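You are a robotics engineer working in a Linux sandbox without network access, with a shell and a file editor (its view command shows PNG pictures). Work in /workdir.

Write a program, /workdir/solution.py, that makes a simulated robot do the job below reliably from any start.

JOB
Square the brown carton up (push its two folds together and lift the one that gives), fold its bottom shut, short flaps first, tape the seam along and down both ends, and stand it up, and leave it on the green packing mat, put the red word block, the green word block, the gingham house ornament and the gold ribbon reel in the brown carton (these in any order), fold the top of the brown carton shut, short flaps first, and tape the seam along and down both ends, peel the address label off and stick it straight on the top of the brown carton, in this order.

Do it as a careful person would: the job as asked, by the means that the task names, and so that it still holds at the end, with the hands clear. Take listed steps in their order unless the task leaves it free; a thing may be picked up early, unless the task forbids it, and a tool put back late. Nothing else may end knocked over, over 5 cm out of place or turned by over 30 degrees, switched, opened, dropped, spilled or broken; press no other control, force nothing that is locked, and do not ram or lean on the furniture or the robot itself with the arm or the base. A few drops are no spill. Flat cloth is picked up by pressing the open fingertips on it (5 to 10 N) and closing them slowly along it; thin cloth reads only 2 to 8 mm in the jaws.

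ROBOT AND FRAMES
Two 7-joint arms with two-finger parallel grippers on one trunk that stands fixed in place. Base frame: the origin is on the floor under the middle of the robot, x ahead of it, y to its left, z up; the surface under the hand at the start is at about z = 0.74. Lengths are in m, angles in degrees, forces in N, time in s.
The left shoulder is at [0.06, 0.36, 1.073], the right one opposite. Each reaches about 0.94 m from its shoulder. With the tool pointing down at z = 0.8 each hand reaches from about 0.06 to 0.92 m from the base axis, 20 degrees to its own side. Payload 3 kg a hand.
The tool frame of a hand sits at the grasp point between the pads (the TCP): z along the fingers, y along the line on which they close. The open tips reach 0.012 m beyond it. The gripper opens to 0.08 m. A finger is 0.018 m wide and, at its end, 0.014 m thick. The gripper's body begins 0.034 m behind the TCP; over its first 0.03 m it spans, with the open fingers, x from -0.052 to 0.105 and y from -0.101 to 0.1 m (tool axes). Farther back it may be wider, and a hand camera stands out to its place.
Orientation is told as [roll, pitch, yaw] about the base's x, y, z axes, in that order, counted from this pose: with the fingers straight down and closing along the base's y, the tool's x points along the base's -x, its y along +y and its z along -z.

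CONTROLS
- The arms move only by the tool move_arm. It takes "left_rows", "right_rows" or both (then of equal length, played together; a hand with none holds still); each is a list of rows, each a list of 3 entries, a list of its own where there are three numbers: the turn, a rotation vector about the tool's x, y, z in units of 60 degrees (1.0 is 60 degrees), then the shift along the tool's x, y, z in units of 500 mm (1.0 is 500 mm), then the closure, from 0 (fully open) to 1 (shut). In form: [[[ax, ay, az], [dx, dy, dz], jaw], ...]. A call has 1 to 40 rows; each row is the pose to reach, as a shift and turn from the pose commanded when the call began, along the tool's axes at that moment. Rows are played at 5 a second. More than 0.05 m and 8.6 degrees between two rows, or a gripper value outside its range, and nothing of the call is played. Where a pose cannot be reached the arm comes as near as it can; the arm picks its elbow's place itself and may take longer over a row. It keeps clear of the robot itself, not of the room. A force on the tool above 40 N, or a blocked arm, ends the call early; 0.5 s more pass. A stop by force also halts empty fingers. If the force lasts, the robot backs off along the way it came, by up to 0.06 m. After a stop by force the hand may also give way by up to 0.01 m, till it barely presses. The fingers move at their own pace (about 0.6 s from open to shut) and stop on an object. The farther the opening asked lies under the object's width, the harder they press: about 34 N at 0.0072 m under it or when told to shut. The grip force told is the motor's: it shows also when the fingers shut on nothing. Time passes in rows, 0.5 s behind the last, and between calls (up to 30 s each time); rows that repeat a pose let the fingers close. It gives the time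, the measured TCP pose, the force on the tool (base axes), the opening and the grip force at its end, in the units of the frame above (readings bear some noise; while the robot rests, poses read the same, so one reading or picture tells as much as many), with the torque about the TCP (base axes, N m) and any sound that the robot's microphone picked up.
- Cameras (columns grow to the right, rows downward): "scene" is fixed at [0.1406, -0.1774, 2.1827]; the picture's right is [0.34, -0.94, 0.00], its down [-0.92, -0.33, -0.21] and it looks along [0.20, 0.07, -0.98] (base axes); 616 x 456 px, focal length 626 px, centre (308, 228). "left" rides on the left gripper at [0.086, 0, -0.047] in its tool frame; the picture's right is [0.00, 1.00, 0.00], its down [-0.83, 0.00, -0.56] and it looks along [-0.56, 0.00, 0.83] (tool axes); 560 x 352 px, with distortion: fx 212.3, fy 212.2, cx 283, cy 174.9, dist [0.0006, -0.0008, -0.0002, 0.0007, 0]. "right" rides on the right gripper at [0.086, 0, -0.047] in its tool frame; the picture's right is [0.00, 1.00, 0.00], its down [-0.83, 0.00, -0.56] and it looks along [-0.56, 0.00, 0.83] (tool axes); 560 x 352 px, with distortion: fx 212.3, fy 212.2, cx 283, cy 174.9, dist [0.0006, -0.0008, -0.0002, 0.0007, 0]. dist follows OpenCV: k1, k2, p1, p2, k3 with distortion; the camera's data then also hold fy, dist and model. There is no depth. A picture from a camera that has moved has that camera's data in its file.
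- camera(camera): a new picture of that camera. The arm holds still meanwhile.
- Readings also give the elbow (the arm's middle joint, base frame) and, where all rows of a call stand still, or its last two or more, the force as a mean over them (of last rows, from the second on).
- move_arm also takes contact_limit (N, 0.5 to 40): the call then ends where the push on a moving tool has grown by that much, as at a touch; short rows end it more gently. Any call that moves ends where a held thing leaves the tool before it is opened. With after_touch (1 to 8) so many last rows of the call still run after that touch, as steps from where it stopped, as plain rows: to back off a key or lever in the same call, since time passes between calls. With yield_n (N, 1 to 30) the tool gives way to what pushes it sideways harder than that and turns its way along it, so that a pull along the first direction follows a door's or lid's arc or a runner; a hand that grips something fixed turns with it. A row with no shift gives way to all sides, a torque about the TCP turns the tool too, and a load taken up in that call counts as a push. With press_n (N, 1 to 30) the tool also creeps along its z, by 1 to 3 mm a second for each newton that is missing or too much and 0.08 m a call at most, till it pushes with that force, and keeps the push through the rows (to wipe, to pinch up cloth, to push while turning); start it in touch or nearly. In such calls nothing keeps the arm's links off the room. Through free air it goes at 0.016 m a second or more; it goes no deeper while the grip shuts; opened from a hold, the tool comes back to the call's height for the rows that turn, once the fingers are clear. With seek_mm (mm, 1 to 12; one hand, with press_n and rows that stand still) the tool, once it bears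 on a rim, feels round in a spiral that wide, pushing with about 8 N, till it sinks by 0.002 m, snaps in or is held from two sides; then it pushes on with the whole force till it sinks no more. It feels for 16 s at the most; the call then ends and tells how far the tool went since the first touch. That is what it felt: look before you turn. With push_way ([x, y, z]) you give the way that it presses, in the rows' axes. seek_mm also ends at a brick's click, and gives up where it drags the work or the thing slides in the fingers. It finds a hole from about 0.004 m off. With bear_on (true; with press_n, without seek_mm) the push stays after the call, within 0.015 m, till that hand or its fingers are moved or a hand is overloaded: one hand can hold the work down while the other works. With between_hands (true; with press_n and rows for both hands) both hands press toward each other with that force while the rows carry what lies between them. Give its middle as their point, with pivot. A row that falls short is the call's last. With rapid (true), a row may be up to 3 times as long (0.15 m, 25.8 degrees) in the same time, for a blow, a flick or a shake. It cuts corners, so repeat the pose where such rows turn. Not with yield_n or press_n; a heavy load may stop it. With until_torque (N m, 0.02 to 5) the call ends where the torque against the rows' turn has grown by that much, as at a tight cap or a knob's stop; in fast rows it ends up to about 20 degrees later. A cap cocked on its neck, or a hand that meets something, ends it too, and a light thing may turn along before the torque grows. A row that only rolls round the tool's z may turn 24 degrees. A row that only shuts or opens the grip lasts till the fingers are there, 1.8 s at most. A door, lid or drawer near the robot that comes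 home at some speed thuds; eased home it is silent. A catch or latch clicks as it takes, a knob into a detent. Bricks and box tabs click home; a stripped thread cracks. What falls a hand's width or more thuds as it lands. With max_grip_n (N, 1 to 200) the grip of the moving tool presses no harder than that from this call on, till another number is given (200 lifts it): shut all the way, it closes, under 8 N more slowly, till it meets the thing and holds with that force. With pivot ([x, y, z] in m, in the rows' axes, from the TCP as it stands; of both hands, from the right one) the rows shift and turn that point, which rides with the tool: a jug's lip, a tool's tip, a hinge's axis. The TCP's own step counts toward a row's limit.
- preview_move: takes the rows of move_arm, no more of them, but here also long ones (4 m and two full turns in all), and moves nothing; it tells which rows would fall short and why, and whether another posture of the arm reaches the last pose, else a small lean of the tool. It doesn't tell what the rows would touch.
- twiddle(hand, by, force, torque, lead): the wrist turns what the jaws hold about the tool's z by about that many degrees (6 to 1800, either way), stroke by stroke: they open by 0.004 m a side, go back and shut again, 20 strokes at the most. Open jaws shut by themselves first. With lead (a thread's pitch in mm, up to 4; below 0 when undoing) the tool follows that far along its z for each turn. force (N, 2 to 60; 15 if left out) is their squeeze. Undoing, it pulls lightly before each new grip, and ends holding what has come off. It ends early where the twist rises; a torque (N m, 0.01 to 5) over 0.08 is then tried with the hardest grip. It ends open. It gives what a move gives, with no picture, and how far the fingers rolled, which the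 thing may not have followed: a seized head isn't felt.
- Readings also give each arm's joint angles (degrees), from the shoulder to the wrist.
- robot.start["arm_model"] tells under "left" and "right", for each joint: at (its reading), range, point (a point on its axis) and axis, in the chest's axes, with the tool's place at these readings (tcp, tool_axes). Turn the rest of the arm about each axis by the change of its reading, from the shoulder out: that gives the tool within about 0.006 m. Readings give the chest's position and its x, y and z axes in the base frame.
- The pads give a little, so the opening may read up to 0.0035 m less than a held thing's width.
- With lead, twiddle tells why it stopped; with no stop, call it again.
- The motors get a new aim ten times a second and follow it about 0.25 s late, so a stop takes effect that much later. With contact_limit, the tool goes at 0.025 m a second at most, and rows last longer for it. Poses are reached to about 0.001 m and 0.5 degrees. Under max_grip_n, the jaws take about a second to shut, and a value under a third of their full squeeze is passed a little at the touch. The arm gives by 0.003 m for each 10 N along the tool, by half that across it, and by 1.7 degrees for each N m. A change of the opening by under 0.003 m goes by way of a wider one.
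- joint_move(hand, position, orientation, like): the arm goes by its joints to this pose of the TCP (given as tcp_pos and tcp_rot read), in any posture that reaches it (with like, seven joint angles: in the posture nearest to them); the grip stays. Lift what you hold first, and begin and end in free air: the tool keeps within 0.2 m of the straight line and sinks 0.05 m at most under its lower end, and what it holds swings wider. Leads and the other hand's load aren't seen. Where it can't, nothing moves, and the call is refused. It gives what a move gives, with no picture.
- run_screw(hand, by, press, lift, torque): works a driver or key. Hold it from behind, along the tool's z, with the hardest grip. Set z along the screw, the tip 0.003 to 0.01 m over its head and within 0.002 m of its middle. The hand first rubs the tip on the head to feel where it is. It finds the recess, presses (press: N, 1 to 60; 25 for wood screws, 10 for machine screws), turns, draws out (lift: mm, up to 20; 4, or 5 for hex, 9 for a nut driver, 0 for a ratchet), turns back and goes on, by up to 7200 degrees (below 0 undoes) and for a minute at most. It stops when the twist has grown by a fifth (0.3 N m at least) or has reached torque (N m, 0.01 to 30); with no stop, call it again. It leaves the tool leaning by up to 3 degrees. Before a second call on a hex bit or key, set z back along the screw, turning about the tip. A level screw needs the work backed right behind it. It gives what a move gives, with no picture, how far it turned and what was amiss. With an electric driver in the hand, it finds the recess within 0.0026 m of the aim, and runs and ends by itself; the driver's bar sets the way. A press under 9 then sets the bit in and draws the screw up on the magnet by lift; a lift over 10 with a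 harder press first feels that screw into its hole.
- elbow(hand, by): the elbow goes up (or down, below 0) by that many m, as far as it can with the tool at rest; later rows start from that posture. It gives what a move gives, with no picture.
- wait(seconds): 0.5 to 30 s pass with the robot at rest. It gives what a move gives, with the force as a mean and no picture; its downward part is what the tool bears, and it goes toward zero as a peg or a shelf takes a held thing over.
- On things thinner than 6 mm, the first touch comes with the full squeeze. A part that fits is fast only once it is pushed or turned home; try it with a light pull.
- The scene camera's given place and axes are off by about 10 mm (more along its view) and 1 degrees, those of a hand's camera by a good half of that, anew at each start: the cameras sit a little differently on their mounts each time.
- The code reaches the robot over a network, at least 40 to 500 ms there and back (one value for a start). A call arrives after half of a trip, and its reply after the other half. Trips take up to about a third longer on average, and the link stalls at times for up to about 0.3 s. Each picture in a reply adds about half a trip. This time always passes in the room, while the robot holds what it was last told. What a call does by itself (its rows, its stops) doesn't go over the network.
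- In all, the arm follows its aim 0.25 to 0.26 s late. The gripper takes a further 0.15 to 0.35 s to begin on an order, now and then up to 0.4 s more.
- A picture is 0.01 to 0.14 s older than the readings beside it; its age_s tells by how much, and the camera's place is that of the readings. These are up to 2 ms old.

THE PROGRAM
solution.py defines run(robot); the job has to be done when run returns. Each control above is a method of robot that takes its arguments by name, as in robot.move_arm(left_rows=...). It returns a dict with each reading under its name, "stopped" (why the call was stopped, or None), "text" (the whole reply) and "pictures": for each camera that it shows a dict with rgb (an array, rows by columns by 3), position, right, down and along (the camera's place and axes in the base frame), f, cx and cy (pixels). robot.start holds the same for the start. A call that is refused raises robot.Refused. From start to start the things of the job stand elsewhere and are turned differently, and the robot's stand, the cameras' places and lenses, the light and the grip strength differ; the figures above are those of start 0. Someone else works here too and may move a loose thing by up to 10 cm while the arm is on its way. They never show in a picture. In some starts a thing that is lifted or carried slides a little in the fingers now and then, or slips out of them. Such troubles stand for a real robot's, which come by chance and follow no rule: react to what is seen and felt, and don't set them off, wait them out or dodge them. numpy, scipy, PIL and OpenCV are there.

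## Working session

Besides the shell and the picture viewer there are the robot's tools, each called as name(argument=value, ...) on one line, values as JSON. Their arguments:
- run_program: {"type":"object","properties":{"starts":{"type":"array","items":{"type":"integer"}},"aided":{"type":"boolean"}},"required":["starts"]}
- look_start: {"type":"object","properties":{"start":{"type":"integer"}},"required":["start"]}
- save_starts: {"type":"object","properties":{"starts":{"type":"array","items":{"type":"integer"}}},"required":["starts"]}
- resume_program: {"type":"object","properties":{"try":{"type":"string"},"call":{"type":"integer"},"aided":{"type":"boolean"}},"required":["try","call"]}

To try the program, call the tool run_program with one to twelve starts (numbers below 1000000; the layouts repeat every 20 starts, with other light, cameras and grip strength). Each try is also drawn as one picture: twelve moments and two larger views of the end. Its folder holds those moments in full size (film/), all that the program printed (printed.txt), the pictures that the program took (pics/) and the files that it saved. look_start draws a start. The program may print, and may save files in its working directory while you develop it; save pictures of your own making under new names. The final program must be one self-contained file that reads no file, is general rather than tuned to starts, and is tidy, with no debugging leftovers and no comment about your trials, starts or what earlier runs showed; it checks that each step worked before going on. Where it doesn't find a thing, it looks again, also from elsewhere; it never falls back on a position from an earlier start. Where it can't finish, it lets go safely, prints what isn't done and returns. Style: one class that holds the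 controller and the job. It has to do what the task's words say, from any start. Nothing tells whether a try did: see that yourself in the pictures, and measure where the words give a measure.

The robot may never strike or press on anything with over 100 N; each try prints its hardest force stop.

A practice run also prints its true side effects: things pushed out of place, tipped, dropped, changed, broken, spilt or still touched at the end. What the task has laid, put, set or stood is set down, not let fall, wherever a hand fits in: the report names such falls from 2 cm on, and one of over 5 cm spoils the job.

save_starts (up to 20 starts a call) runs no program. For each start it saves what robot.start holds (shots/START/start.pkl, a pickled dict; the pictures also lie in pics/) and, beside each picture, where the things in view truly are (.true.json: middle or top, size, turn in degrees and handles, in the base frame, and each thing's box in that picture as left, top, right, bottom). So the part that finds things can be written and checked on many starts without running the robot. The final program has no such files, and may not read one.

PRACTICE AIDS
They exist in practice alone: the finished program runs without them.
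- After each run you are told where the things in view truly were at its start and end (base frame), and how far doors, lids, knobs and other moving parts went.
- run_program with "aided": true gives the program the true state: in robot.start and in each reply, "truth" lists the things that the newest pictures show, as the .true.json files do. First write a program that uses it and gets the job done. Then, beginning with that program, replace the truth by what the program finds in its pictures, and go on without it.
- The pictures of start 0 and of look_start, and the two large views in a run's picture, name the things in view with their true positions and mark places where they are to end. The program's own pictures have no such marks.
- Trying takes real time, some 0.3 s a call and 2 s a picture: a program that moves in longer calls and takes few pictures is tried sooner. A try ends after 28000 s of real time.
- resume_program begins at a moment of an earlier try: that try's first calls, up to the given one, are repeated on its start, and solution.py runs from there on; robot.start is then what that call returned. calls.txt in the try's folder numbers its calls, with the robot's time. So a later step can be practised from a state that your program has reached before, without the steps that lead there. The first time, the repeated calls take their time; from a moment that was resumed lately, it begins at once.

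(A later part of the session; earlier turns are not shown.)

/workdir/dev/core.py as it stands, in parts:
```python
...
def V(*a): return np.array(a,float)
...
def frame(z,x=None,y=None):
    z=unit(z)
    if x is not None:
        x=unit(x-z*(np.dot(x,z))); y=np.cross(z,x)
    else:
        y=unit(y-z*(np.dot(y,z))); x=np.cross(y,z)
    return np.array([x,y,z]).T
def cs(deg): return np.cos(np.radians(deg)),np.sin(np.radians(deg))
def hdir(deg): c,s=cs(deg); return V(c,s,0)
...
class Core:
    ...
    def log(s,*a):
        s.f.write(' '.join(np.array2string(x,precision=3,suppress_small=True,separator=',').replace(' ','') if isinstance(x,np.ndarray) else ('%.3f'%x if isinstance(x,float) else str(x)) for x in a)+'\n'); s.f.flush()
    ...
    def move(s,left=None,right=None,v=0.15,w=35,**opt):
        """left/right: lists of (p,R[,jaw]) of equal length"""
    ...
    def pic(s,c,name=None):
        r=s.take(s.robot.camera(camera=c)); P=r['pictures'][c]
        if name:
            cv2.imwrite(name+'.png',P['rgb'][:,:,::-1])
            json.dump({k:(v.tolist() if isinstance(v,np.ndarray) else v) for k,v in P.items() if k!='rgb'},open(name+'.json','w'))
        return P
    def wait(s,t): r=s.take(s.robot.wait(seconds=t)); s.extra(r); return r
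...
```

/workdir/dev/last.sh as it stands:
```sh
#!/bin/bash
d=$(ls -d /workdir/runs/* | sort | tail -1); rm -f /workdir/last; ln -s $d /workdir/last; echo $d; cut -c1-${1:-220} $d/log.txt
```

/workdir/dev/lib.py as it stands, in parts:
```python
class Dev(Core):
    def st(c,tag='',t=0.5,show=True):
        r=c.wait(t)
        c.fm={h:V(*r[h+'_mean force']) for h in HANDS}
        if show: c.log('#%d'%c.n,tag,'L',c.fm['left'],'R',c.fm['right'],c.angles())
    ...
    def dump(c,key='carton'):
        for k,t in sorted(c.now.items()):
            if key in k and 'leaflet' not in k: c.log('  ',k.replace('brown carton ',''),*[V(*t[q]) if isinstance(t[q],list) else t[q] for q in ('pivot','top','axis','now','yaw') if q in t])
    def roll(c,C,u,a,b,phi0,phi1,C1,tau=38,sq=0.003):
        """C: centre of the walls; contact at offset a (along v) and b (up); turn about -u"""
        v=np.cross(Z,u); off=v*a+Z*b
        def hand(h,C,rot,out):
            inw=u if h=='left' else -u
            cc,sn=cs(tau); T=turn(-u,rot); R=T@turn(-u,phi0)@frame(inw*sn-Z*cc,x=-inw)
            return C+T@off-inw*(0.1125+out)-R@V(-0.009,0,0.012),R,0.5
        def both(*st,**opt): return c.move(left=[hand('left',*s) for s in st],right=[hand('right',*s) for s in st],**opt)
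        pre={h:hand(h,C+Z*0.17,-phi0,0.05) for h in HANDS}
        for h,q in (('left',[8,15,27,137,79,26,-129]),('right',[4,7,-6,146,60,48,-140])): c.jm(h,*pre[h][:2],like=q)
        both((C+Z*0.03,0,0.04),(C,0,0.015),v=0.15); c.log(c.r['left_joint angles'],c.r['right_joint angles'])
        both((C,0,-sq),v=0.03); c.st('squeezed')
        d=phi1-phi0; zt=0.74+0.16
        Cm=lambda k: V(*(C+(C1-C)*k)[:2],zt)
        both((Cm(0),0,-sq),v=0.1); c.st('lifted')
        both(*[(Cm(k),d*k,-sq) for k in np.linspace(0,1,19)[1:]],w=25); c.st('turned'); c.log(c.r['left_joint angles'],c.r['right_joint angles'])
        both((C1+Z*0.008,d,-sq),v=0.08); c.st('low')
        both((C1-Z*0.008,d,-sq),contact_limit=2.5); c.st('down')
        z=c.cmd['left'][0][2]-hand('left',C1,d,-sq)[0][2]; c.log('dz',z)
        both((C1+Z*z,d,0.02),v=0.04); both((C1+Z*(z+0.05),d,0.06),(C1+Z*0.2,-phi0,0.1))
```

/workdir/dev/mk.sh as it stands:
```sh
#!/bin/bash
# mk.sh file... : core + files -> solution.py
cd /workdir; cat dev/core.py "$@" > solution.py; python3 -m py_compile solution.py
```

View /workdir/view/a.png

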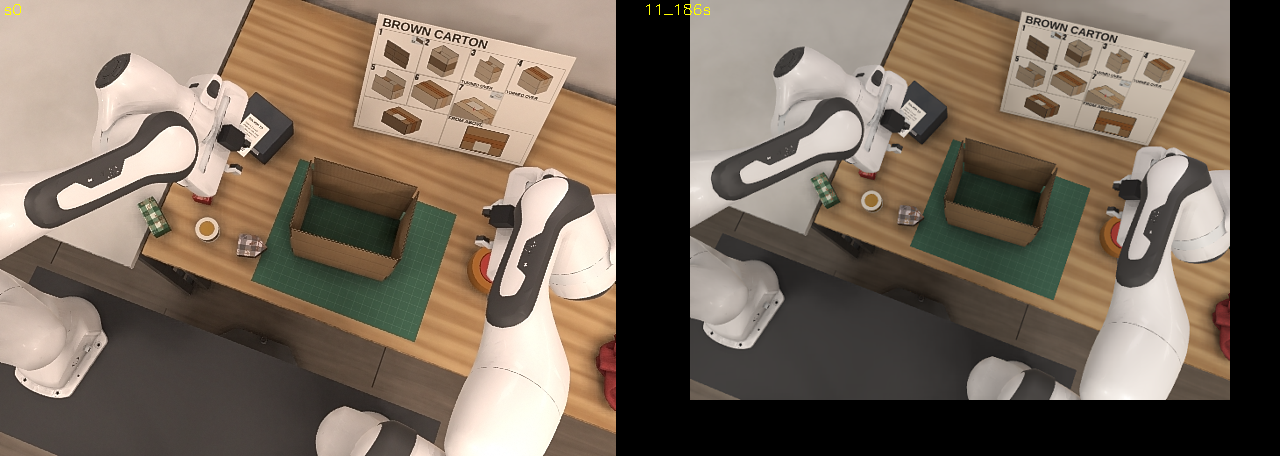

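```bash
cd /workdir; python3 - <<'E'
s=open('dev/lib.py').read()
s=s.replace("""        both((C1+Z*0.008,d,-sq),v=0.08); c.st('low')
        both((C1-Z*0.008,d,-sq),contact_limit=2.5); c.st('down')
        z=c.cmd['left'][0][2]-hand('left',C1,d,-sq)[0][2]; c.log('dz',z)
""","""        both((C1+Z*0.008,d,-sq),v=0.08); both((C1,d,-sq),v=0.02); c.st('down'); z=0
""")
s+='''
    def side(c,h,u,tau):
        inw=u if h=='left' else -u
        cc,sn=cs(tau); return frame(inw*sn-Z*cc,x=-inw)
    def nearest(c,R,n,half=0.014):
        """the point of the shut fingertips that lies farthest along n"""
        m=R.T@n; return R@V(0.009*np.clip(m[0]*8,-1,1),half*np.clip(m[1]*8,-1,1),0.012)
    def on_flap(c,hinge,inw,th,r,R,face=1,gap=0):
        cc,sn=cs(th); d=Z*cc+inw*sn; n=(inw*cc-Z*sn)*face
        return hinge+d*r-n*(0.0015+gap)-c.nearest(R,n),R,1.0
    def spread(c,C,u,zl,ang=-85):
        w=np.cross(Z,u); C=V(*C[:2],zl)
        def hand(h,th,gap=0,up=0):
            k=-1 if h=='left' else 1; R=c.side(h,u,15)
            p,R,j=c.on_flap(C+k*(w*0.0765+u*0.03),-k*w,th,0.055,R,-1,gap); return p+Z*up,R,j
        def both(*st,**opt): return c.move(left=[hand('left',*s) for s in st],right=[hand('right',*s) for s in st],**opt)
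        both((0,0.012,0.07),v=0.2); both((0,0.012),v=0.1); c.st('in')
        for a in (-20,-40,-60,-75,ang): both((a+7,),(a,),v=0.06); c.st(a)
        both((-60,),(-40,),(-20,0,0.01),(-20,0,0.07),v=0.1); c.st('spread')
    def shorts(c,C,u,zs,ang=132):
        C=V(*C[:2],zs)
        def hand(h,th,gap=0,up=0):
            k=-1 if h=='left' else 1; R=c.side(h,u,12)
            p,R,j=c.on_flap(C+k*u*0.1125,-k*u,th,np.interp(th,[0,70,110],[0.055,0.052,0.036]),R,1,gap); return p+Z*up,R,j
        def both(*st,**opt): return c.move(left=[hand('left',*s) for s in st],right=[hand('right',*s) for s in st],**opt)
        both((0,0.015,0.07),v=0.2); both((0,0.015),v=0.1); c.st('out')
        for a in (20,40,60,80,100,120,ang): both((a-10,),(a,),v=0.06); c.st(a)
        both((110,),(90,),(90,0,0.11),v=0.1); c.st('shorts')
'''
open('dev/lib.py','w').write(s)
E
cat > dev/e7.py <<'E'
def run(robot):
    c=Dev(robot); c.wait(0.5)
    u=hdir(-86); C=V(0.4825,-0.158,0.866)
    c.move(left=(C-u*0.15+Z*0.2,c.side('left',u,15),1),right=(C+u*0.15+Z*0.2,c.side('right',u,15),1))
    c.spread(C,u,0.917); c.dump('bottom flap')
    c.shorts(C,u,0.913); c.dump('bottom flap')
    c.pic('scene','s0')
E
dev/mk.sh dev/lib.py dev/e7.py
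```

```text
(no output)
```

resume_program(try="runs/014_start0", call=121, aided=true)

```text
start 0: the program crashed; ended at 195 s after 4 calls; force stops 0; side effects: none; picture: runs/015_start0/film.png
truly, at the start (base frame, m): green packing mat top [0.466, -0.185, 0.74], turned -90.0 degrees; red word block middle [0.48, 0.197, 0.758], turned 6.0 degrees; brown carton inside top [0.416, -0.161, 0.818], turned -80.0 degrees; green word block middle [0.363, 0.28, 0.758], turned -130.0 degrees; gingham house ornament middle [0.381, 0.039, 0.751], turned -166.0 degrees; gold ribbon reel middle [0.38, 0.152, 0.754], turned 53.0 degrees; address label middle [0.611, 0.14, 0.815], turned -110.0 degrees; label feeder middle [0.647, 0.127, 0.777], turned -110.0 degrees; brown carton back top flap middle [0.574, -0.286, 0.751], turned to 0.0 degrees (shut 90.0, open 0.0); brown carton back wall middle [0.486, -0.301, 0.751], turned to 178.0 degrees (shut 90.0, open 0.0); red tape gun middle [0.491, -0.519, 0.769], turned 24.0 degrees; brown carton back bottom flap middle [0.399, -0.316, 0.751], turned to 0.0 degrees (shut 90.0, open 0.0); brown carton front top flap middle [0.548, -0.138, 0.742], turned to 0.0 degrees (shut 90.0, open 0.0); carton leaflet middle [0.868, -0.276, 0.873], turned -83.0 degrees; brown carton left top flap middle [0.538, -0.104, 0.748], turned to 0.0 degrees (shut 90.0, open 0.0); brown carton left wall middle [0.454, -0.119, 0.748], turned to 2.0 degrees (shut 90.0, open 0.0)
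truly, at the end (base frame, m): brown carton middle [0.406, -0.163, 0.866], turned -86.0 degrees; red word block middle [0.48, 0.197, 0.758], turned 6.0 degrees; brown carton inside top [0.483, -0.158, 0.911], turned -86.0 degrees; green word block middle [0.363, 0.28, 0.758], turned -130.0 degrees; gingham house ornament middle [0.381, 0.039, 0.751], turned -166.0 degrees; gold ribbon reel middle [0.38, 0.152, 0.754], turned 53.0 degrees; address label middle [0.611, 0.14, 0.815], turned -110.0 degrees; brown carton back bottom flap middle [0.559, -0.153, 0.955], turned to 0.0 degrees (shut 90.0, open 0.0); brown carton front bottom flap middle [0.406, -0.163, 0.955], turned to 0.1 degrees (shut 90.0, open 0.0); brown carton right bottom flap middle [0.49, -0.27, 0.951], turned to -0.0 degrees (shut 90.0, open 0.0); brown carton left bottom flap middle [0.475, -0.046, 0.951], turned to 0.0 degrees (shut 90.0, open 0.0); brown carton back wall middle [0.559, -0.153, 0.866], turned to 90.0 degrees (shut 90.0, open 0.0); brown carton left wall middle [0.475, -0.046, 0.866], turned to 90.0 degrees (shut 90.0, open 0.0); brown carton back top flap middle [0.559, -0.153, 0.778], turned to -0.1 degrees (shut 90.0, open 0.0); brown carton front top flap middle [0.406, -0.163, 0.778], turned to 0.2 degrees (shut 90.0, open 0.0); brown carton left top flap middle [0.475, -0.046, 0.782], turned to 0.0 degrees (shut 90.0, open 0.0)
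truly, parts that move: brown carton back top flap turns from 90 (shut) to 0 (open) degrees: 0 at the start, -0.1 to 0 on the way, -0.1 at the end; brown carton back wall turns from 90 (shut) to 0 (open) degrees: 178 at the start, 88 to 178 on the way, 90 at the end; brown carton back bottom flap turns from 90 (shut) to 0 (open) degrees: 0 at the start, 0 to 0 on the way, 0 at the end; brown carton front top flap turns from 90 (shut) to 0 (open) degrees: 0 at the start, 0 to 0.2 on the way, 0.2 at the end; brown carton left top flap turns from 90 (shut) to 0 (open) degrees: 0 at the start, 0 to 0 on the way, 0 at the end; brown carton left wall turns from 90 (shut) to 0 (open) degrees: 2 at the start, 2 to 92 on the way, 90 at the end; brown carton left bottom flap turns from 90 (shut) to 0 (open) degrees: 0 at the start, 0 to 0 on the way, 0 at the end; brown carton front bottom flap turns from 90 (shut) to 0 (open) degrees: 0.1 at the start, 0.1 to 0.1 on the way, 0.1 at the end
Traceback (most recent call last):
  File "solution.py", line 176, in run
    c.spread(C,u,0.917); c.dump('bottom flap')
    ~~~~~~~~^^^^^^^^^^^
  File "solution.py", line 160, in spread
    both((0,0.012,0.07),v=0.2); both((0,0.012),v=0.1); c.st('in')
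                                ~~~~^^^^^^^^^^^^^^^^^
  File "solution.py", line 159, in both
    def both(*st,**opt): return c.move(left=[hand('left',*s) for s in st],right=[hand('right',*s) for s in st],**opt)
                                ~~~~~~^^^^^^^^^^^^^^^^^^^^^^^^^^^^^^^^^^^^^^^^^^^^^^^^^^^^^^^^^^^^^^^^^^^^^^^^^^^^^^^
  File "solution.py", line 78, in move
    s.log('  q',*[s.r[h+'_joint angles'] for h in paths]); raise RuntimeError('out of reach')
                                                           ^^^^^^^^^^^^^^^^^^^^^^^^^^^^^^^^^^
RuntimeError: out of reach
```

```bash
cd /workdir; dev/last.sh; tail -1 last/calls.txt
```

```text
/workdir/runs/015_start0
  #4  left hand out of reach, approached as far as the arm can: row 3 (row 3: the arm would meet the other arm; short by 0.009 m and 0.0 degrees)
  q [-17.6, 27.9, 73.0, 119.2, -27.4, 42.2, -17.0] [49.2, -3.6, -32.7, 134.9, 17.6, 46.2, -89.4]
125 195.0 s move_arm
```

```bash
cd /workdir; cat >> dev/lib.py <<'E'
    def preview(c,left=None,right=None):
        args={}
        for h,ps in (('left',left),('right',right)):
            if ps is None: continue
            p0,Rr=c.cmd[h]
            args[h+'_rows']=[[list(np.degrees(Rot.from_matrix(Rr.T@q[1]).as_rotvec())/60),list(Rr.T@(q[0]-p0)/0.5),c.jaw[h]] for q in ps]
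        c.n+=1
        return c.robot.preview_move(**args)
E
cat > dev/e7.py <<'E'
def run(robot):
    c=Dev(robot); c.wait(0.5)
    u=hdir(-86); C=V(0.4825,-0.158,0.866); w=np.cross(Z,u)
    c.move(left=(C-u*0.15+Z*0.2,c.side('left',u,15),1),right=(C+u*0.15+Z*0.2,c.side('right',u,15),1))
    first=True
    for tau in (10,15,22,30,40):
      for dw in (0,0.035,0.05,-0.05):
        ds=np.r_[0.14,np.arange(0.085,-0.02,-0.005)]
        r=c.preview(left=[(C+Z*0.1-u*d-w*dw,c.side('left',u,tau)) for d in ds],right=[(C+Z*0.1+u*d+w*dw,c.side('right',u,tau)) for d in ds])
        if first: c.f.write(r['text'][:1500]+'\n'); c.log(list(r)); first=False
        import re
        m=re.findall(r'row (\d+)',r['text'])
        c.log(tau,dw,ds[min(int(x) for x in m)-1] if m else None)
E
dev/mk.sh dev/lib.py dev/e7.py
```

```text
(no output)
```

resume_program(try="runs/014_start0", call=121)

```text
start 0: the program ran to its end; ended at 197 s after 22 calls; force stops 0; side effects: none; picture: runs/016_start0/film.png
truly, at the start (base frame, m): green packing mat top [0.466, -0.185, 0.74], turned -90.0 degrees; red word block middle [0.48, 0.197, 0.758], turned 6.0 degrees; brown carton inside top [0.416, -0.161, 0.818], turned -80.0 degrees; green word block middle [0.363, 0.28, 0.758], turned -130.0 degrees; gingham house ornament middle [0.381, 0.039, 0.751], turned -166.0 degrees; gold ribbon reel middle [0.38, 0.152, 0.754], turned 53.0 degrees; address label middle [0.611, 0.14, 0.815], turned -110.0 degrees; label feeder middle [0.647, 0.127, 0.777], turned -110.0 degrees; brown carton back top flap middle [0.574, -0.286, 0.751], turned to 0.0 degrees (shut 90.0, open 0.0); brown carton back wall middle [0.486, -0.301, 0.751], turned to 178.0 degrees (shut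 90.0, open 0.0); red tape gun middle [0.491, -0.519, 0.769], turned 24.0 degrees; brown carton back bottom flap middle [0.399, -0.316, 0.751], turned to 0.0 degrees (shut 90.0, open 0.0); brown carton front top flap middle [0.548, -0.138, 0.742], turned to 0.0 degrees (shut 90.0, open 0.0); carton leaflet middle [0.868, -0.276, 0.873], turned -83.0 degrees; brown carton left top flap middle [0.538, -0.104, 0.748], turned to 0.0 degrees (shut 90.0, open 0.0); brown carton left wall middle [0.454, -0.119, 0.748], turned to 2.0 degrees (shut 90.0, open 0.0)
truly, at the end (base frame, m): brown carton middle [0.406, -0.163, 0.866], turned -86.0 degrees; brown carton inside top [0.483, -0.158, 0.911], turned -86.0 degrees; green word block middle [0.363, 0.28, 0.758], turned -130.0 degrees; gingham house ornament middle [0.381, 0.039, 0.751], turned -166.0 degrees; gold ribbon reel middle [0.38, 0.152, 0.754], turned 53.0 degrees; brown carton right bottom flap middle [0.49, -0.27, 0.951], turned to -0.0 degrees (shut 90.0, open 0.0); brown carton left bottom flap middle [0.475, -0.046, 0.951], turned to 0.0 degrees (shut 90.0, open 0.0); brown carton back bottom flap middle [0.559, -0.153, 0.955], turned to 0.0 degrees (shut 90.0, open 0.0); brown carton front bottom flap middle [0.406, -0.163, 0.955], turned to 0.1 degrees (shut 90.0, open 0.0); brown carton right wall middle [0.49, -0.27, 0.866], turned to 90.0 degrees (shut 90.0, open 0.0); brown carton left wall middle [0.475, -0.046, 0.866], turned to 90.0 degrees (shut 90.0, open 0.0); brown carton back wall middle [0.559, -0.153, 0.866], turned to 90.0 degrees (shut 90.0, open 0.0); brown carton right top flap middle [0.49, -0.27, 0.782], turned to -0.0 degrees (shut 90.0, open 0.0); brown carton left top flap middle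 [0.475, -0.046, 0.782], turned to 0.0 degrees (shut 90.0, open 0.0); brown carton back top flap middle [0.559, -0.153, 0.778], turned to -0.1 degrees (shut 90.0, open 0.0); brown carton front top flap middle [0.406, -0.163, 0.778], turned to 0.2 degrees (shut 90.0, open 0.0)
truly, parts that move: brown carton back top flap turns from 90 (shut) to 0 (open) degrees: 0 at the start, -0.1 to 0 on the way, -0.1 at the end; brown carton back wall turns from 90 (shut) to 0 (open) degrees: 178 at the start, 90 to 178 on the way, 90 at the end; brown carton back bottom flap turns from 90 (shut) to 0 (open) degrees: 0 at the start, 0 to 0 on the way, 0 at the end; brown carton front top flap turns from 90 (shut) to 0 (open) degrees: 0 at the start, 0 to 0.2 on the way, 0.2 at the end; brown carton left top flap turns from 90 (shut) to 0 (open) degrees: 0 at the start, 0 to 0 on the way, 0 at the end; brown carton left wall turns from 90 (shut) to 0 (open) degrees: 2 at the start, 2 to 90 on the way, 90 at the end; brown carton left bottom flap turns from 90 (shut) to 0 (open) degrees: 0 at the start, 0 to 0 on the way, 0 at the end; brown carton right bottom flap turns from 90 (shut) to 0 (open) degrees: -0 at the start, -0 to -0 on the way, -0 at the end
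```

```bash
cd /workdir; dev/last.sh 600
```

```text
/workdir/runs/016_start0
every row is in reach
['stopped', 'text', 'every row is in reach', 'pictures']
10 0 None
10 0.035 0.050
10 0.050 None
10 -0.050 None
15 0 None
15 0.035 0.035
15 0.050 -0.015
15 -0.050 None
22 0 None
22 0.035 None
22 0.050 None
22 -0.050 None
30 0 None
30 0.035 None
30 0.050 None
30 -0.050 None
40 0 None
40 0.035 None
40 0.050 None
40 -0.050 None
```

```bash
cd /workdir; python3 - <<'E'
s=open('dev/e7.py').read()
s=s.replace("c.log(tau,dw,ds[min(int(x) for x in m)-1] if m else None)","c.log(tau,dw,r['text'].replace('\\n','|')[:200])")
s=s.replace("(10,15,22,30,40)","(10,15,25,35)").replace("(0,0.035,0.05,-0.05)","(0,0.035,0.05)")
open('dev/e7.py','w').write(s)
E
dev/mk.sh dev/lib.py dev/e7.py
```

```text
(no output)
```

resume_program(try="runs/014_start0", call=121)

```text
start 0: the program ran to its end; ended at 194 s after 14 calls; force stops 0; side effects: none; picture: runs/017_start0/film.png
truly, at the start (base frame, m): green packing mat top [0.466, -0.185, 0.74], turned -90.0 degrees; red word block middle [0.48, 0.197, 0.758], turned 6.0 degrees; brown carton inside top [0.416, -0.161, 0.818], turned -80.0 degrees; green word block middle [0.363, 0.28, 0.758], turned -130.0 degrees; gingham house ornament middle [0.381, 0.039, 0.751], turned -166.0 degrees; gold ribbon reel middle [0.38, 0.152, 0.754], turned 53.0 degrees; address label middle [0.611, 0.14, 0.815], turned -110.0 degrees; label feeder middle [0.647, 0.127, 0.777], turned -110.0 degrees; brown carton back top flap middle [0.574, -0.286, 0.751], turned to 0.0 degrees (shut 90.0, open 0.0); brown carton back wall middle [0.486, -0.301, 0.751], turned to 178.0 degrees (shut 90.0, open 0.0); red tape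 gun middle [0.491, -0.519, 0.769], turned 24.0 degrees; brown carton back bottom flap middle [0.399, -0.316, 0.751], turned to 0.0 degrees (shut 90.0, open 0.0); brown carton front top flap middle [0.548, -0.138, 0.742], turned to 0.0 degrees (shut 90.0, open 0.0); carton leaflet middle [0.868, -0.276, 0.873], turned -83.0 degrees; brown carton left top flap middle [0.538, -0.104, 0.748], turned to 0.0 degrees (shut 90.0, open 0.0); brown carton left wall middle [0.454, -0.119, 0.748], turned to 2.0 degrees (shut 90.0, open 0.0)
truly, at the end (base frame, m): brown carton middle [0.406, -0.163, 0.866], turned -86.0 degrees; brown carton inside top [0.483, -0.158, 0.911], turned -86.0 degrees; green word block middle [0.363, 0.28, 0.758], turned -130.0 degrees; gingham house ornament middle [0.381, 0.039, 0.751], turned -166.0 degrees; gold ribbon reel middle [0.38, 0.152, 0.754], turned 53.0 degrees; brown carton right bottom flap middle [0.49, -0.27, 0.951], turned to -0.0 degrees (shut 90.0, open 0.0); brown carton left bottom flap middle [0.475, -0.046, 0.951], turned to 0.0 degrees (shut 90.0, open 0.0); brown carton back bottom flap middle [0.559, -0.153, 0.955], turned to 0.0 degrees (shut 90.0, open 0.0); brown carton front bottom flap middle [0.406, -0.163, 0.955], turned to 0.1 degrees (shut 90.0, open 0.0); brown carton right wall middle [0.49, -0.27, 0.866], turned to 90.0 degrees (shut 90.0, open 0.0); brown carton left wall middle [0.475, -0.046, 0.866], turned to 90.0 degrees (shut 90.0, open 0.0); brown carton back wall middle [0.559, -0.153, 0.866], turned to 90.0 degrees (shut 90.0, open 0.0); brown carton right top flap middle [0.49, -0.27, 0.782], turned to -0.0 degrees (shut 90.0, open 0.0); brown carton left top flap middle [0.475, -0.046, 0.782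], turned to 0.0 degrees (shut 90.0, open 0.0); brown carton back top flap middle [0.559, -0.153, 0.778], turned to -0.1 degrees (shut 90.0, open 0.0); brown carton front top flap middle [0.406, -0.163, 0.778], turned to 0.2 degrees (shut 90.0, open 0.0)
truly, parts that move: brown carton back top flap turns from 90 (shut) to 0 (open) degrees: 0 at the start, -0.1 to 0 on the way, -0.1 at the end; brown carton back wall turns from 90 (shut) to 0 (open) degrees: 178 at the start, 90 to 178 on the way, 90 at the end; brown carton back bottom flap turns from 90 (shut) to 0 (open) degrees: 0 at the start, 0 to 0 on the way, 0 at the end; brown carton front top flap turns from 90 (shut) to 0 (open) degrees: 0 at the start, 0 to 0.2 on the way, 0.2 at the end; brown carton left top flap turns from 90 (shut) to 0 (open) degrees: 0 at the start, 0 to 0 on the way, 0 at the end; brown carton left wall turns from 90 (shut) to 0 (open) degrees: 2 at the start, 2 to 90 on the way, 90 at the end; brown carton left bottom flap turns from 90 (shut) to 0 (open) degrees: 0 at the start, 0 to 0 on the way, 0 at the end; brown carton right bottom flap turns from 90 (shut) to 0 (open) degrees: -0 at the start, -0 to -0 on the way, -0 at the end
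```

```bash
cd /workdir; dev/last.sh 230
```

```text
/workdir/runs/017_start0
every row is in reach
['stopped', 'text', 'every row is in reach', 'pictures']
10 0 every row is in reach
10 0.035 left hand would fall short: row 9 (row 9: the arm would meet the other arm; short by 0.005 m and 0.0 degrees; another posture of the arm reaches the last pose)
10 0.050 every row is in reach
15 0 every row is in reach
15 0.035 left hand would fall short: row 12 (row 12: the arm would meet the other arm; short by 0.005 m and 0.0 degrees; another posture of the arm reaches the last pose)
15 0.050 right hand would fall short: row 22 (row 22: the arm would meet the other arm; short by 0.006 m and 0.0 degrees; another posture of the arm reaches the last pose)
25 0 every row is in reach
25 0.035 every row is in reach
25 0.050 every row is in reach
35 0 every row is in reach
35 0.035 every row is in reach
35 0.050 every row is in reach
```

```bash
cd /workdir; cat > dev/e7.py <<'E'
def run(robot):
    import re
    c=Dev(robot); c.wait(0.5)
    u=hdir(-86); C=V(0.4825,-0.158,0.866); w=np.cross(Z,u)
    c.move(left=(C-u*0.25+Z*0.2,c.side('left',u,15),1),right=(C+u*0.15+Z*0.2,c.side('right',u,15),1))
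    for tau in (10,15,22,30,40):
      c.move(right=(C+u*0.03+Z*0.14,c.side('right',u,tau)))
      c.log(c.r['right_joint angles'])
      for dw in (0,0.06,0.1,-0.06,-0.1):
        ds=np.r_[0.25,np.arange(0.17,-0.02,-0.005)]
        r=c.preview(left=[(C+Z*0.14+u*(0.03-d)-w*dw,c.side('left',u,tau)) for d in ds])
        m=re.findall(r'rows? (\d+)',r['text'])
        c.log(tau,dw,ds[min(int(x) for x in m)-1] if m else None,'' if 'other arm' in r['text'] else r['text'][:100])
E
dev/mk.sh dev/lib.py dev/e7.py
```

```text
(no output)
```

resume_program(try="runs/014_start0", call=121)

```text
start 0: the program ran to its end; ended at 205 s after 32 calls; force stops 0; side effects: none; picture: runs/018_start0/film.png
truly, at the start (base frame, m): green packing mat top [0.466, -0.185, 0.74], turned -90.0 degrees; red word block middle [0.48, 0.197, 0.758], turned 6.0 degrees; brown carton inside top [0.416, -0.161, 0.818], turned -80.0 degrees; green word block middle [0.363, 0.28, 0.758], turned -130.0 degrees; gingham house ornament middle [0.381, 0.039, 0.751], turned -166.0 degrees; gold ribbon reel middle [0.38, 0.152, 0.754], turned 53.0 degrees; address label middle [0.611, 0.14, 0.815], turned -110.0 degrees; label feeder middle [0.647, 0.127, 0.777], turned -110.0 degrees; brown carton back top flap middle [0.574, -0.286, 0.751], turned to 0.0 degrees (shut 90.0, open 0.0); brown carton back wall middle [0.486, -0.301, 0.751], turned to 178.0 degrees (shut 90.0, open 0.0); red tape gun middle [0.491, -0.519, 0.769], turned 24.0 degrees; brown carton back bottom flap middle [0.399, -0.316, 0.751], turned to 0.0 degrees (shut 90.0, open 0.0); brown carton front top flap middle [0.548, -0.138, 0.742], turned to 0.0 degrees (shut 90.0, open 0.0); carton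 leaflet middle [0.868, -0.276, 0.873], turned -83.0 degrees; brown carton left top flap middle [0.538, -0.104, 0.748], turned to 0.0 degrees (shut 90.0, open 0.0); brown carton left wall middle [0.454, -0.119, 0.748], turned to 2.0 degrees (shut 90.0, open 0.0)
truly, at the end (base frame, m): brown carton middle [0.406, -0.163, 0.866], turned -86.0 degrees; brown carton inside top [0.483, -0.158, 0.911], turned -86.0 degrees; green word block middle [0.363, 0.28, 0.758], turned -130.0 degrees; gingham house ornament middle [0.381, 0.039, 0.751], turned -166.0 degrees; gold ribbon reel middle [0.38, 0.152, 0.754], turned 53.0 degrees; address label middle [0.611, 0.14, 0.815], turned -110.0 degrees; brown carton back bottom flap middle [0.559, -0.153, 0.955], turned to 0.0 degrees (shut 90.0, open 0.0); brown carton front bottom flap middle [0.406, -0.163, 0.955], turned to 0.1 degrees (shut 90.0, open 0.0); brown carton right bottom flap middle [0.49, -0.27, 0.951], turned to -0.0 degrees (shut 90.0, open 0.0); brown carton left bottom flap middle [0.475, -0.046, 0.951], turned to 0.0 degrees (shut 90.0, open 0.0); brown carton back wall middle [0.559, -0.153, 0.866], turned to 90.0 degrees (shut 90.0, open 0.0); brown carton right wall middle [0.49, -0.27, 0.866], turned to 90.0 degrees (shut 90.0, open 0.0); brown carton left wall middle [0.475, -0.046, 0.866], turned to 90.0 degrees (shut 90.0, open 0.0); brown carton back top flap middle [0.559, -0.153, 0.778], turned to -0.1 degrees (shut 90.0, open 0.0); brown carton front top flap middle [0.406, -0.163, 0.778], turned to 0.2 degrees (shut 90.0, open 0.0); brown carton left top flap middle [0.475, -0.046, 0.782], turned to 0.0 degrees (shut 90.0, open 0.0)
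truly, parts that move: brown carton back top flap turns from 90 (shut) to 0 (open) degrees: 0 at the start, -0.1 to 0 on the way, -0.1 at the end; brown carton back wall turns from 90 (shut) to 0 (open) degrees: 178 at the start, 90 to 178 on the way, 90 at the end; brown carton back bottom flap turns from 90 (shut) to 0 (open) degrees: 0 at the start, 0 to 0 on the way, 0 at the end; brown carton front top flap turns from 90 (shut) to 0 (open) degrees: 0 at the start, 0 to 0.2 on the way, 0.2 at the end; brown carton left top flap turns from 90 (shut) to 0 (open) degrees: 0 at the start, 0 to 0 on the way, 0 at the end; brown carton left wall turns from 90 (shut) to 0 (open) degrees: 2 at the start, 2 to 90 on the way, 90 at the end; brown carton left bottom flap turns from 90 (shut) to 0 (open) degrees: 0 at the start, 0 to 0 on the way, 0 at the end; brown carton right bottom flap turns from 90 (shut) to 0 (open) degrees: -0 at the start, -0 to -0 on the way, -0 at the end
```

```bash
cd /workdir; dev/last.sh 230
```

```text
/workdir/runs/018_start0
[0.9, -11.7, 18.5, 142.7, 17.7, 47.3, -86.7]
10 0 0.045 left hand would fall short: row 27, 28, 29, 30, 31, 32, 33, 34, 35, 36, 37, 38, 39 (row 27: joint 1 
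10 0.060 0.095 
10 0.100 0.095 
10 -0.060 0.055 
10 -0.100 0.030 
[1.9, -11.9, 16.4, 143.3, 24.2, 47.0, -92.5]
15 0 0.030 
15 0.060 0.070 
15 0.100 0.065 
15 -0.060 0.035 
15 -0.100 0.010 
[3.0, -11.7, 13.2, 143.6, 33.2, 48.0, -100.5]
22 0 -0.005 
22 0.060 0.020 
22 0.100 0.020 
22 -0.060 -0.010 
22 -0.100 -0.015 
[3.8, -11.1, 10.2, 143.9, 42.4, 50.1, -109.0]
30 0 None every row is in reach
30 0.060 None every row is in reach
30 0.100 None every row is in reach
30 -0.060 None every row is in reach
30 -0.100 None every row is in reach
[4.0, -9.6, 6.5, 143.6, 52.8, 54.9, -118.8]
40 0 None every row is in reach
40 0.060 None every row is in reach
40 0.100 None every row is in reach
40 -0.060 None every row is in reach
40 -0.100 None every row is in reach
```

```bash
cd /workdir; python3 - <<'E'
s=open('dev/lib.py').read()
s=s.replace("""k=-1 if h=='left' else 1; R=c.side(h,u,15)
            p,R,j=c.on_flap(C+k*(w*0.0765+u*0.03),-k*w,""","""k=-1 if h=='left' else 1; R=c.side(h,u,20)
            p,R,j=c.on_flap(C+k*(-w*0.0765+u*0.035),k*w,""")
open('dev/lib.py','w').write(s)
E
cat > dev/e7.py <<'E'
def run(robot):
    c=Dev(robot); c.wait(0.5)
    u=hdir(-86); C=V(0.4825,-0.158,0.866)
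    c.move(left=(C-u*0.15+Z*0.2,c.side('left',u,15),1),right=(C+u*0.15+Z*0.2,c.side('right',u,15),1))
    c.spread(C,u,0.917); c.dump('bottom flap')
    c.shorts(C,u,0.913); c.dump('bottom flap')
    c.pic('scene','s0')
E
dev/mk.sh dev/lib.py dev/e7.py
```

```text
(no output)
```

resume_program(try="runs/014_start0", call=121, aided=true)

```text
start 0: the program ran to its end; ended at 242 s after 37 calls; force stops 2, the hardest at 52 N; side effects: none; picture: runs/019_start0/film.png
truly, at the start (base frame, m): green packing mat top [0.466, -0.185, 0.74], turned -90.0 degrees; red word block middle [0.48, 0.197, 0.758], turned 6.0 degrees; brown carton inside top [0.416, -0.161, 0.818], turned -80.0 degrees; green word block middle [0.363, 0.28, 0.758], turned -130.0 degrees; gingham house ornament middle [0.381, 0.039, 0.751], turned -166.0 degrees; gold ribbon reel middle [0.38, 0.152, 0.754], turned 53.0 degrees; address label middle [0.611, 0.14, 0.815], turned -110.0 degrees; label feeder middle [0.647, 0.127, 0.777], turned -110.0 degrees; brown carton back top flap middle [0.574, -0.286, 0.751], turned to 0.0 degrees (shut 90.0, open 0.0); brown carton back wall middle [0.486, -0.301, 0.751], turned to 178.0 degrees (shut 90.0, open 0.0); red tape gun middle [0.491, -0.519, 0.769], turned 24.0 degrees; brown carton back bottom flap middle [0.399, -0.316, 0.751], turned to 0.0 degrees (shut 90.0, open 0.0); brown carton front top flap middle [0.548, -0.138, 0.742], turned to 0.0 degrees (shut 90.0, open 0.0); carton leaflet middle [0.868, -0.276, 0.873], turned -83.0 degrees; brown carton left top flap middle [0.538, -0.104, 0.748], turned to 0.0 degrees (shut 90.0, open 0.0); brown carton left wall middle [0.454, -0.119, 0.748], turned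 to 2.0 degrees (shut 90.0, open 0.0)
truly, at the end (base frame, m): brown carton middle [0.404, -0.163, 0.866], turned -95.0 degrees; red word block middle [0.48, 0.197, 0.758], turned 6.0 degrees; gingham house ornament middle [0.381, 0.039, 0.751], turned -166.0 degrees; address label middle [0.611, 0.14, 0.815], turned -110.0 degrees; brown carton left bottom flap middle [0.492, -0.074, 0.941], turned to 44.3 degrees (shut 90.0, open 0.0); brown carton right bottom flap middle [0.469, -0.243, 0.94], turned to 44.8 degrees (shut 90.0, open 0.0); brown carton back bottom flap middle [0.583, -0.157, 0.945], turned to -42.4 degrees (shut 90.0, open 0.0); brown carton front bottom flap middle [0.378, -0.16, 0.945], turned to -42.5 degrees (shut 90.0, open 0.0); brown carton left wall middle [0.491, -0.047, 0.866], turned to 98.5 degrees (shut 90.0, open 0.0); brown carton right wall middle [0.47, -0.27, 0.866], turned to 98.5 degrees (shut 90.0, open 0.0); brown carton back wall middle [0.557, -0.155, 0.866], turned to 81.5 degrees (shut 90.0, open 0.0); brown carton left top flap middle [0.491, -0.047, 0.782], turned to 0.0 degrees (shut 90.0, open 0.0); brown carton right top flap middle [0.47, -0.27, 0.782], turned to -0.0 degrees (shut 90.0, open 0.0); brown carton back top flap middle [0.558, -0.155, 0.778], turned to -0.7 degrees (shut 90.0, open 0.0); brown carton front top flap middle [0.405, -0.163, 0.778], turned to 1.4 degrees (shut 90.0, open 0.0); label feeder middle [0.647, 0.127, 0.777], turned -110.0 degrees
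truly, parts that move: brown carton back top flap turns from 90 (shut) to 0 (open) degrees: 0 at the start, -0.7 to 0.6 on the way, -0.7 at the end; brown carton back wall turns from 90 (shut) to 0 (open) degrees: 178 at the start, 78.9 to 178 on the way, 81.5 at the end; brown carton back bottom flap turns from 90 (shut) to 0 (open) degrees: 0 at the start, -81.3 to 0 on the way, -42.4 at the end; brown carton front top flap turns from 90 (shut) to 0 (open) degrees: 0 at the start, -0.5 to 1.4 on the way, 1.4 at the end; brown carton left top flap turns from 90 (shut) to 0 (open) degrees: 0 at the start, 0 to 0 on the way, 0 at the end; brown carton left wall turns from 90 (shut) to 0 (open) degrees: 2 at the start, 2 to 101.2 on the way, 98.5 at the end; brown carton left bottom flap turns from 90 (shut) to 0 (open) degrees: 0 at the start, 0 to 76.9 on the way, 44.3 at the end; brown carton right bottom flap turns from 90 (shut) to 0 (open) degrees: -0 at the start, -0 to 77.9 on the way, 44.8 at the end
```

```bash
cd /workdir; dev/last.sh; tail -1 last/calls.txt
```

```text
/workdir/runs/019_start0
#5 in L [-0.08,0.18,-0.19] R [-0.14,-0.2,-0.23] bbf=0 btf=0 bw=90 fbf=0 ftf=0 lbf=0 lw=90 rbf=0 rw=90
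#7 -20 L [-4.46,0.34,2.58] R [4.23,-0.04,0.85] bbf=-10 btf=0 bw=83 fbf=-10 ftf=0 lbf=0 lw=96 rbf=0 rw=96
#9 -40 L [-3.75,-3.05,6.38] R [4.15,3.82,7.91] bbf=-27 btf=0 bw=82 fbf=-26 ftf=0 lbf=0 lw=97 rbf=0 rw=97
#11 -60 L [-0.76,-3.16,8.04] R [0.84,3.42,8.78] bbf=-47 btf=0 bw=82 fbf=-49 ftf=0 lbf=0 lw=97 rbf=0 rw=97
#13 -75 L [1.84,-2.44,7.7] R [-3.16,0.97,8.14] bbf=-63 btf=0 bw=81 fbf=-68 ftf=0 lbf=0 lw=98 rbf=0 rw=98
#15 -85 L [-5.42,-2.14,4.41] R [5.84,1.14,5.28] bbf=-81 btf=0 bw=81 fbf=-81 ftf=0 lbf=0 lw=98 rbf=0 rw=98
#17 spread L [-0.14,-0.14,0.13] R [0.34,-0.26,-0.11] bbf=-42 btf=0 bw=82 fbf=-42 ftf=0 lbf=0 lw=97 rbf=0 rw=97
   back bottom flap [0.558,-0.154,0.917] [-0.11,-0.99,0.] -42.500
   front bottom flap [0.404,-0.159,0.917] [0.11,0.99,0.] -42.700
   left bottom flap [0.493,-0.045,0.913] [1.,0.03,0.] 0.000
   right bottom flap [0.469,-0.268,0.913] [-1.,-0.03,0.] -0.000
#20 out L [-0.17,-0.03,-0.32] R [-0.18,0.28,0.47] bbf=-42 bw=82 fbf=-42 lbf=0 ltf=0 lw=97 rbf=0 rtf=0 rw=97
#22 20 L [0.,4.03,2.33] R [-0.47,-4.45,1.21] bbf=-42 bw=78 fbf=-42 lbf=15 ltf=0 lw=101 rbf=14 rtf=0 rw=101
#24 40 L [1.43,2.97,3.67] R [-1.19,-1.73,5.2] bbf=-42 bw=79 fbf=-42 lbf=37 ltf=0 lw=100 rbf=36 rtf=0 rw=100
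#26 60 L [0.76,1.19,4.02] R [-0.13,-0.52,4.82] bbf=-42 bw=79 fbf=-42 lbf=57 ltf=0 lw=100 rbf=57 rtf=0 rw=100
#28 80 L [-3.13,16.45,11.81] R [3.34,-16.73,11.9] bbf=-42 bw=79 fbf=-42 lbf=73 ltf=0 lw=100 rbf=73 rtf=0 rw=100
  short left 0.018 [20.8, 18.6, 25.4, 120.5, -0.5, 32.3, -41.4]
  short right 0.019 [2.1, -4.6, 12.4, 147.0, 21.9, 36.0, -96.4]
#30 100 L [-4.18,14.91,31.13] R [5.4,-14.21,34.88] bbf=-45 bw=80 fbf=-45 lbf=75 ltf=0 lw=99 rbf=75 rtf=0 rw=99
  #31 stopped in row 2 (right hand): passed its limit at 52 N (the readings are from after the stop) 
#32 120 L [-1.26,1.22,3.08] R [0.06,-2.14,3.02] bbf=-42 bw=82 fbf=-42 lbf=76 ltf=0 lw=97 rbf=77 rtf=0 rw=97
  #33 stopped in row 4 (right hand): passed its limit at 49 N (the readings are from after the stop) 
#34 132 L [-0.07,-1.2,3.83] R [-0.38,-1.98,5.41] bbf=-42 bw=82 fbf=-42 lbf=76 ltf=0 lw=97 rbf=77 rtf=0 rw=97
#36 shorts L [0.13,0.06,0.15] R [-0.22,-0.01,0.3] bbf=-42 bw=81 fbf=-42 lbf=44 ltf=0 lw=98 rbf=44 rtf=0 rw=98
   back bottom flap [0.557,-0.155,0.917] [-0.1,-1.,0.] -42.400
   front bottom flap [0.404,-0.163,0.917] [0.1,1.,0.] -42.500
   left bottom flap [0.491,-0.047,0.913] [1.,0.05,0.] 44.300
   right bottom flap [0.47,-0.27,0.913] [-1.,-0.05,0.] 44.800
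158 241.8 s camera
```

```bash
cd /workdir; python3 - <<'E'
s=open('dev/lib.py').read()
s=s.replace("""k=-1 if h=='left' else 1; R=c.side(h,u,20)
            p,R,j=c.on_flap(C+k*(-w*0.0765+u*0.035),k*w,th,0.055,R,-1,gap); return p+Z*up,R,j""","""k=-1 if h=='left' else 1; R=c.side(h,u,8)
            p,R,j=c.on_flap(C-k*w*0.0765,k*w,th,0.055,R,-1,gap); return p+Z*up-k*w*0.054,R,0.0""")
s=s.replace("both((0,0.012,0.07),v=0.2); both((0,0.012),v=0.1); c.st('in')","both((0,0.015,0.07),v=0.2); both((0,0.015),v=0.1); c.st('in')")
s=s.replace("R,1,gap); return p+Z*up,R,j","R,1,gap); return p+Z*up,R,0.0")
s=s.replace("for a in (-20,-40,-60,-75,ang)","for a in (-5,-10,-20,-40,-60,-75,ang)").replace("both((a+7,),(a,),v=0.06)","both((a+min(7,-a/2),),(a,),v=0.06)")
open('dev/lib.py','w').write(s)
E
cat > dev/e7.py <<'E'
def run(robot):
    c=Dev(robot); c.wait(0.5)
    u=hdir(-86); C=V(0.4825,-0.158,0.866); w=np.cross(Z,u)
    c.move(left=(C-u*0.15+Z*0.2+w*0.1,c.side('left',u,15),0),right=(C+u*0.15+Z*0.2-w*0.1,c.side('right',u,15),0))
    c.spread(C,u,0.917); c.dump('bottom flap')
    c.move(left=(C-u*0.15+Z*0.2+w*0.1,c.side('left',u,15),0),right=(C+u*0.15+Z*0.2-w*0.1,c.side('right',u,15),0))
    c.shorts(C,u,0.913); c.dump('bottom flap')
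    c.pic('scene','s0')
E
dev/mk.sh dev/lib.py dev/e7.py
```

```text
(no output)
```

resume_program(try="runs/014_start0", call=121, aided=true)

```text
start 0: the program ran to its end; ended at 247 s after 42 calls; force stops 0; side effects: none; picture: runs/020_start0/film.png
truly, at the start (base frame, m): green packing mat top [0.466, -0.185, 0.74], turned -90.0 degrees; red word block middle [0.48, 0.197, 0.758], turned 6.0 degrees; brown carton inside top [0.416, -0.161, 0.818], turned -80.0 degrees; green word block middle [0.363, 0.28, 0.758], turned -130.0 degrees; gingham house ornament middle [0.381, 0.039, 0.751], turned -166.0 degrees; gold ribbon reel middle [0.38, 0.152, 0.754], turned 53.0 degrees; address label middle [0.611, 0.14, 0.815], turned -110.0 degrees; label feeder middle [0.647, 0.127, 0.777], turned -110.0 degrees; brown carton back top flap middle [0.574, -0.286, 0.751], turned to 0.0 degrees (shut 90.0, open 0.0); brown carton back wall middle [0.486, -0.301, 0.751], turned to 178.0 degrees (shut 90.0, open 0.0); red tape gun middle [0.491, -0.519, 0.769], turned 24.0 degrees; brown carton back bottom flap middle [0.399, -0.316, 0.751], turned to 0.0 degrees (shut 90.0, open 0.0); brown carton front top flap middle [0.548, -0.138, 0.742], turned to 0.0 degrees (shut 90.0, open 0.0); carton leaflet middle [0.868, -0.276, 0.873], turned -83.0 degrees; brown carton left top flap middle [0.538, -0.104, 0.748], turned to 0.0 degrees (shut 90.0, open 0.0); brown carton left wall middle [0.454, -0.119, 0.748], turned to 2.0 degrees (shut 90.0, open 0.0)
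truly, at the end (base frame, m): brown carton middle [0.403, -0.163, 0.866], turned -89.0 degrees; red word block middle [0.48, 0.197, 0.758], turned 6.0 degrees; brown carton inside top [0.48, -0.161, 0.911], turned -89.0 degrees; green word block middle [0.363, 0.28, 0.758], turned -130.0 degrees; gingham house ornament middle [0.381, 0.039, 0.751], turned -166.0 degrees; address label middle [0.611, 0.14, 0.815], turned -110.0 degrees; brown carton right bottom flap middle [0.481, -0.235, 0.924], turned to 74.2 degrees (shut 90.0, open 0.0); brown carton left bottom flap middle [0.479, -0.084, 0.925], turned to 72.7 degrees (shut 90.0, open 0.0); brown carton back bottom flap middle [0.584, -0.155, 0.944], turned to -44.3 degrees (shut 90.0, open 0.0); brown carton front bottom flap middle [0.376, -0.164, 0.944], turned to -44.8 degrees (shut 90.0, open 0.0); brown carton right wall middle [0.483, -0.271, 0.866], turned to 91.3 degrees (shut 90.0, open 0.0); brown carton left wall middle [0.478, -0.048, 0.866], turned to 91.3 degrees (shut 90.0, open 0.0); brown carton back wall middle [0.557, -0.156, 0.866], turned to 88.7 degrees (shut 90.0, open 0.0); brown carton right top flap middle [0.483, -0.271, 0.782], turned to -0.0 degrees (shut 90.0, open 0.0); brown carton left top flap middle [0.478, -0.048, 0.782], turned to 0.0 degrees (shut 90.0, open 0.0); brown carton back top flap middle [0.556, -0.156, 0.778], turned to 0.6 degrees (shut 90.0, open 0.0)
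truly, parts that move: brown carton back top flap turns from 90 (shut) to 0 (open) degrees: 0 at the start, -0.1 to 1.1 on the way, 0.6 at the end; brown carton back wall turns from 90 (shut) to 0 (open) degrees: 178 at the start, 86.7 to 178 on the way, 88.7 at the end; brown carton back bottom flap turns from 90 (shut) to 0 (open) degrees: 0 at the start, -83.4 to 0 on the way, -44.3 at the end; brown carton front top flap turns from 90 (shut) to 0 (open) degrees: 0 at the start, -0.8 to 0.4 on the way, 0.4 at the end; brown carton left top flap turns from 90 (shut) to 0 (open) degrees: 0 at the start, 0 to 0 on the way, 0 at the end; brown carton left wall turns from 90 (shut) to 0 (open) degrees: 2 at the start, 2 to 93.3 on the way, 91.3 at the end; brown carton left bottom flap turns from 90 (shut) to 0 (open) degrees: 0 at the start, 0 to 129.9 on the way, 72.7 at the end; brown carton right bottom flap turns from 90 (shut) to 0 (open) degrees: -0 at the start, -0 to 131.6 on the way, 74.2 at the end
```

```bash
cd /workdir; dev/last.sh; tail -1 last/calls.txt
```

```text
/workdir/runs/020_start0
#5 in L [3.13,-0.67,-1.26] R [-3.18,0.19,1.09] bbf=0 btf=0 bw=90 fbf=0 ftf=0 lbf=0 lw=90 rbf=0 rw=90
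#7 -5 L [-2.2,-0.1,1.55] R [1.84,0.44,0.06] bbf=-4 btf=0 bw=90 fbf=-3 ftf=0 lbf=0 lw=89 rbf=0 rw=89
#9 -10 L [-4.07,-0.19,0.79] R [3.95,0.8,-0.37] bbf=-8 btf=0 bw=90 fbf=-7 ftf=0 lbf=0 lw=89 rbf=0 rw=89
#11 -20 L [-7.02,-0.65,-0.02] R [7.18,0.26,-0.33] bbf=-19 btf=0 bw=90 fbf=-15 ftf=0 lbf=0 lw=89 rbf=0 rw=89
#13 -40 L [-5.77,-0.27,2.05] R [6.4,0.15,2.42] bbf=-39 btf=0 bw=89 fbf=-32 ftf=0 lbf=0 lw=90 rbf=0 rw=90
#15 -60 L [-4.97,-0.81,3.59] R [4.29,2.04,4.73] bbf=-58 btf=1 bw=89 fbf=-55 ftf=0 lbf=0 lw=90 rbf=0 rw=90
#17 -75 L [-3.55,0.06,4.08] R [4.01,-1.05,4.86] bbf=-72 btf=0 bw=89 fbf=-71 ftf=0 lbf=0 lw=90 rbf=0 rw=90
#19 -85 L [-3.03,-0.89,3.71] R [3.04,-0.11,4.16] bbf=-83 btf=0 bw=89 fbf=-85 ftf=0 lbf=0 lw=90 rbf=0 rw=90
#21 spread L [0.09,0.42,-0.03] R [0.15,-0.03,-0.06] bbf=-44 btf=0 bw=89 fbf=-44 ftf=0 lbf=0 lw=90 rbf=0 rw=90
   back bottom flap [0.556,-0.156,0.917] [0.,-1.,0.] -44.400
   front bottom flap [0.402,-0.158,0.917] [0.,1.,0.] -44.900
   left bottom flap [0.479,-0.045,0.913] [1.,0.01,0.] 0.000
   right bottom flap [0.479,-0.269,0.913] [-1.,-0.01,0.] -0.000
#25 out L [-0.12,0.03,-0.27] R [-0.01,-0.11,-0.12] bbf=-44 bw=89 fbf=-44 lbf=0 ltf=0 lw=90 rbf=0 rtf=0 rw=90
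#27 20 L [0.02,4.12,1.67] R [0.26,-4.63,0.68] bbf=-44 bw=86 fbf=-44 lbf=18 ltf=0 lw=93 rbf=18 rtf=0 rw=93
#29 40 L [-0.31,2.69,4.01] R [0.05,-4.04,1.97] bbf=-44 bw=87 fbf=-44 lbf=37 ltf=0 lw=93 rbf=38 rtf=0 rw=93
#31 60 L [0.64,0.81,4.3] R [-0.87,-0.17,4.85] bbf=-44 bw=87 fbf=-44 lbf=58 ltf=0 lw=93 rbf=59 rtf=0 rw=93
#33 80 L [-0.64,3.95,3.83] R [0.34,-3.71,3.93] bbf=-44 bw=86 fbf=-44 lbf=79 ltf=0 lw=93 rbf=80 rtf=0 rw=93
#35 100 L [0.81,-3.74,3.42] R [0.02,1.74,3.64] bbf=-44 bw=87 fbf=-44 lbf=98 ltf=0 lw=92 rbf=101 rtf=0 rw=92
#37 120 L [-0.09,-4.43,2.97] R [-0.54,5.54,4.05] bbf=-47 bw=87 fbf=-44 lbf=116 ltf=0 lw=92 rbf=120 rtf=0 rw=92
#39 132 L [0.47,-3.99,3.66] R [-1.06,4.7,6.19] bbf=-54 bw=87 fbf=-46 lbf=129 ltf=0 lw=92 rbf=131 rtf=0 rw=92
#41 shorts L [0.17,-0.15,0.05] R [0.,-0.17,0.11] bbf=-44 bw=88 fbf=-44 lbf=72 ltf=0 lw=91 rbf=74 rtf=0 rw=91
   back bottom flap [0.557,-0.156,0.917] [0.02,-1.,0.] -44.300
   front bottom flap [0.403,-0.163,0.917] [-0.02,1.,0.] -44.800
   left bottom flap [0.478,-0.048,0.913] [1.,0.05,0.] 72.700
   right bottom flap [0.483,-0.271,0.913] [-1.,-0.05,0.] 74.200
163 247.1 s camera
```

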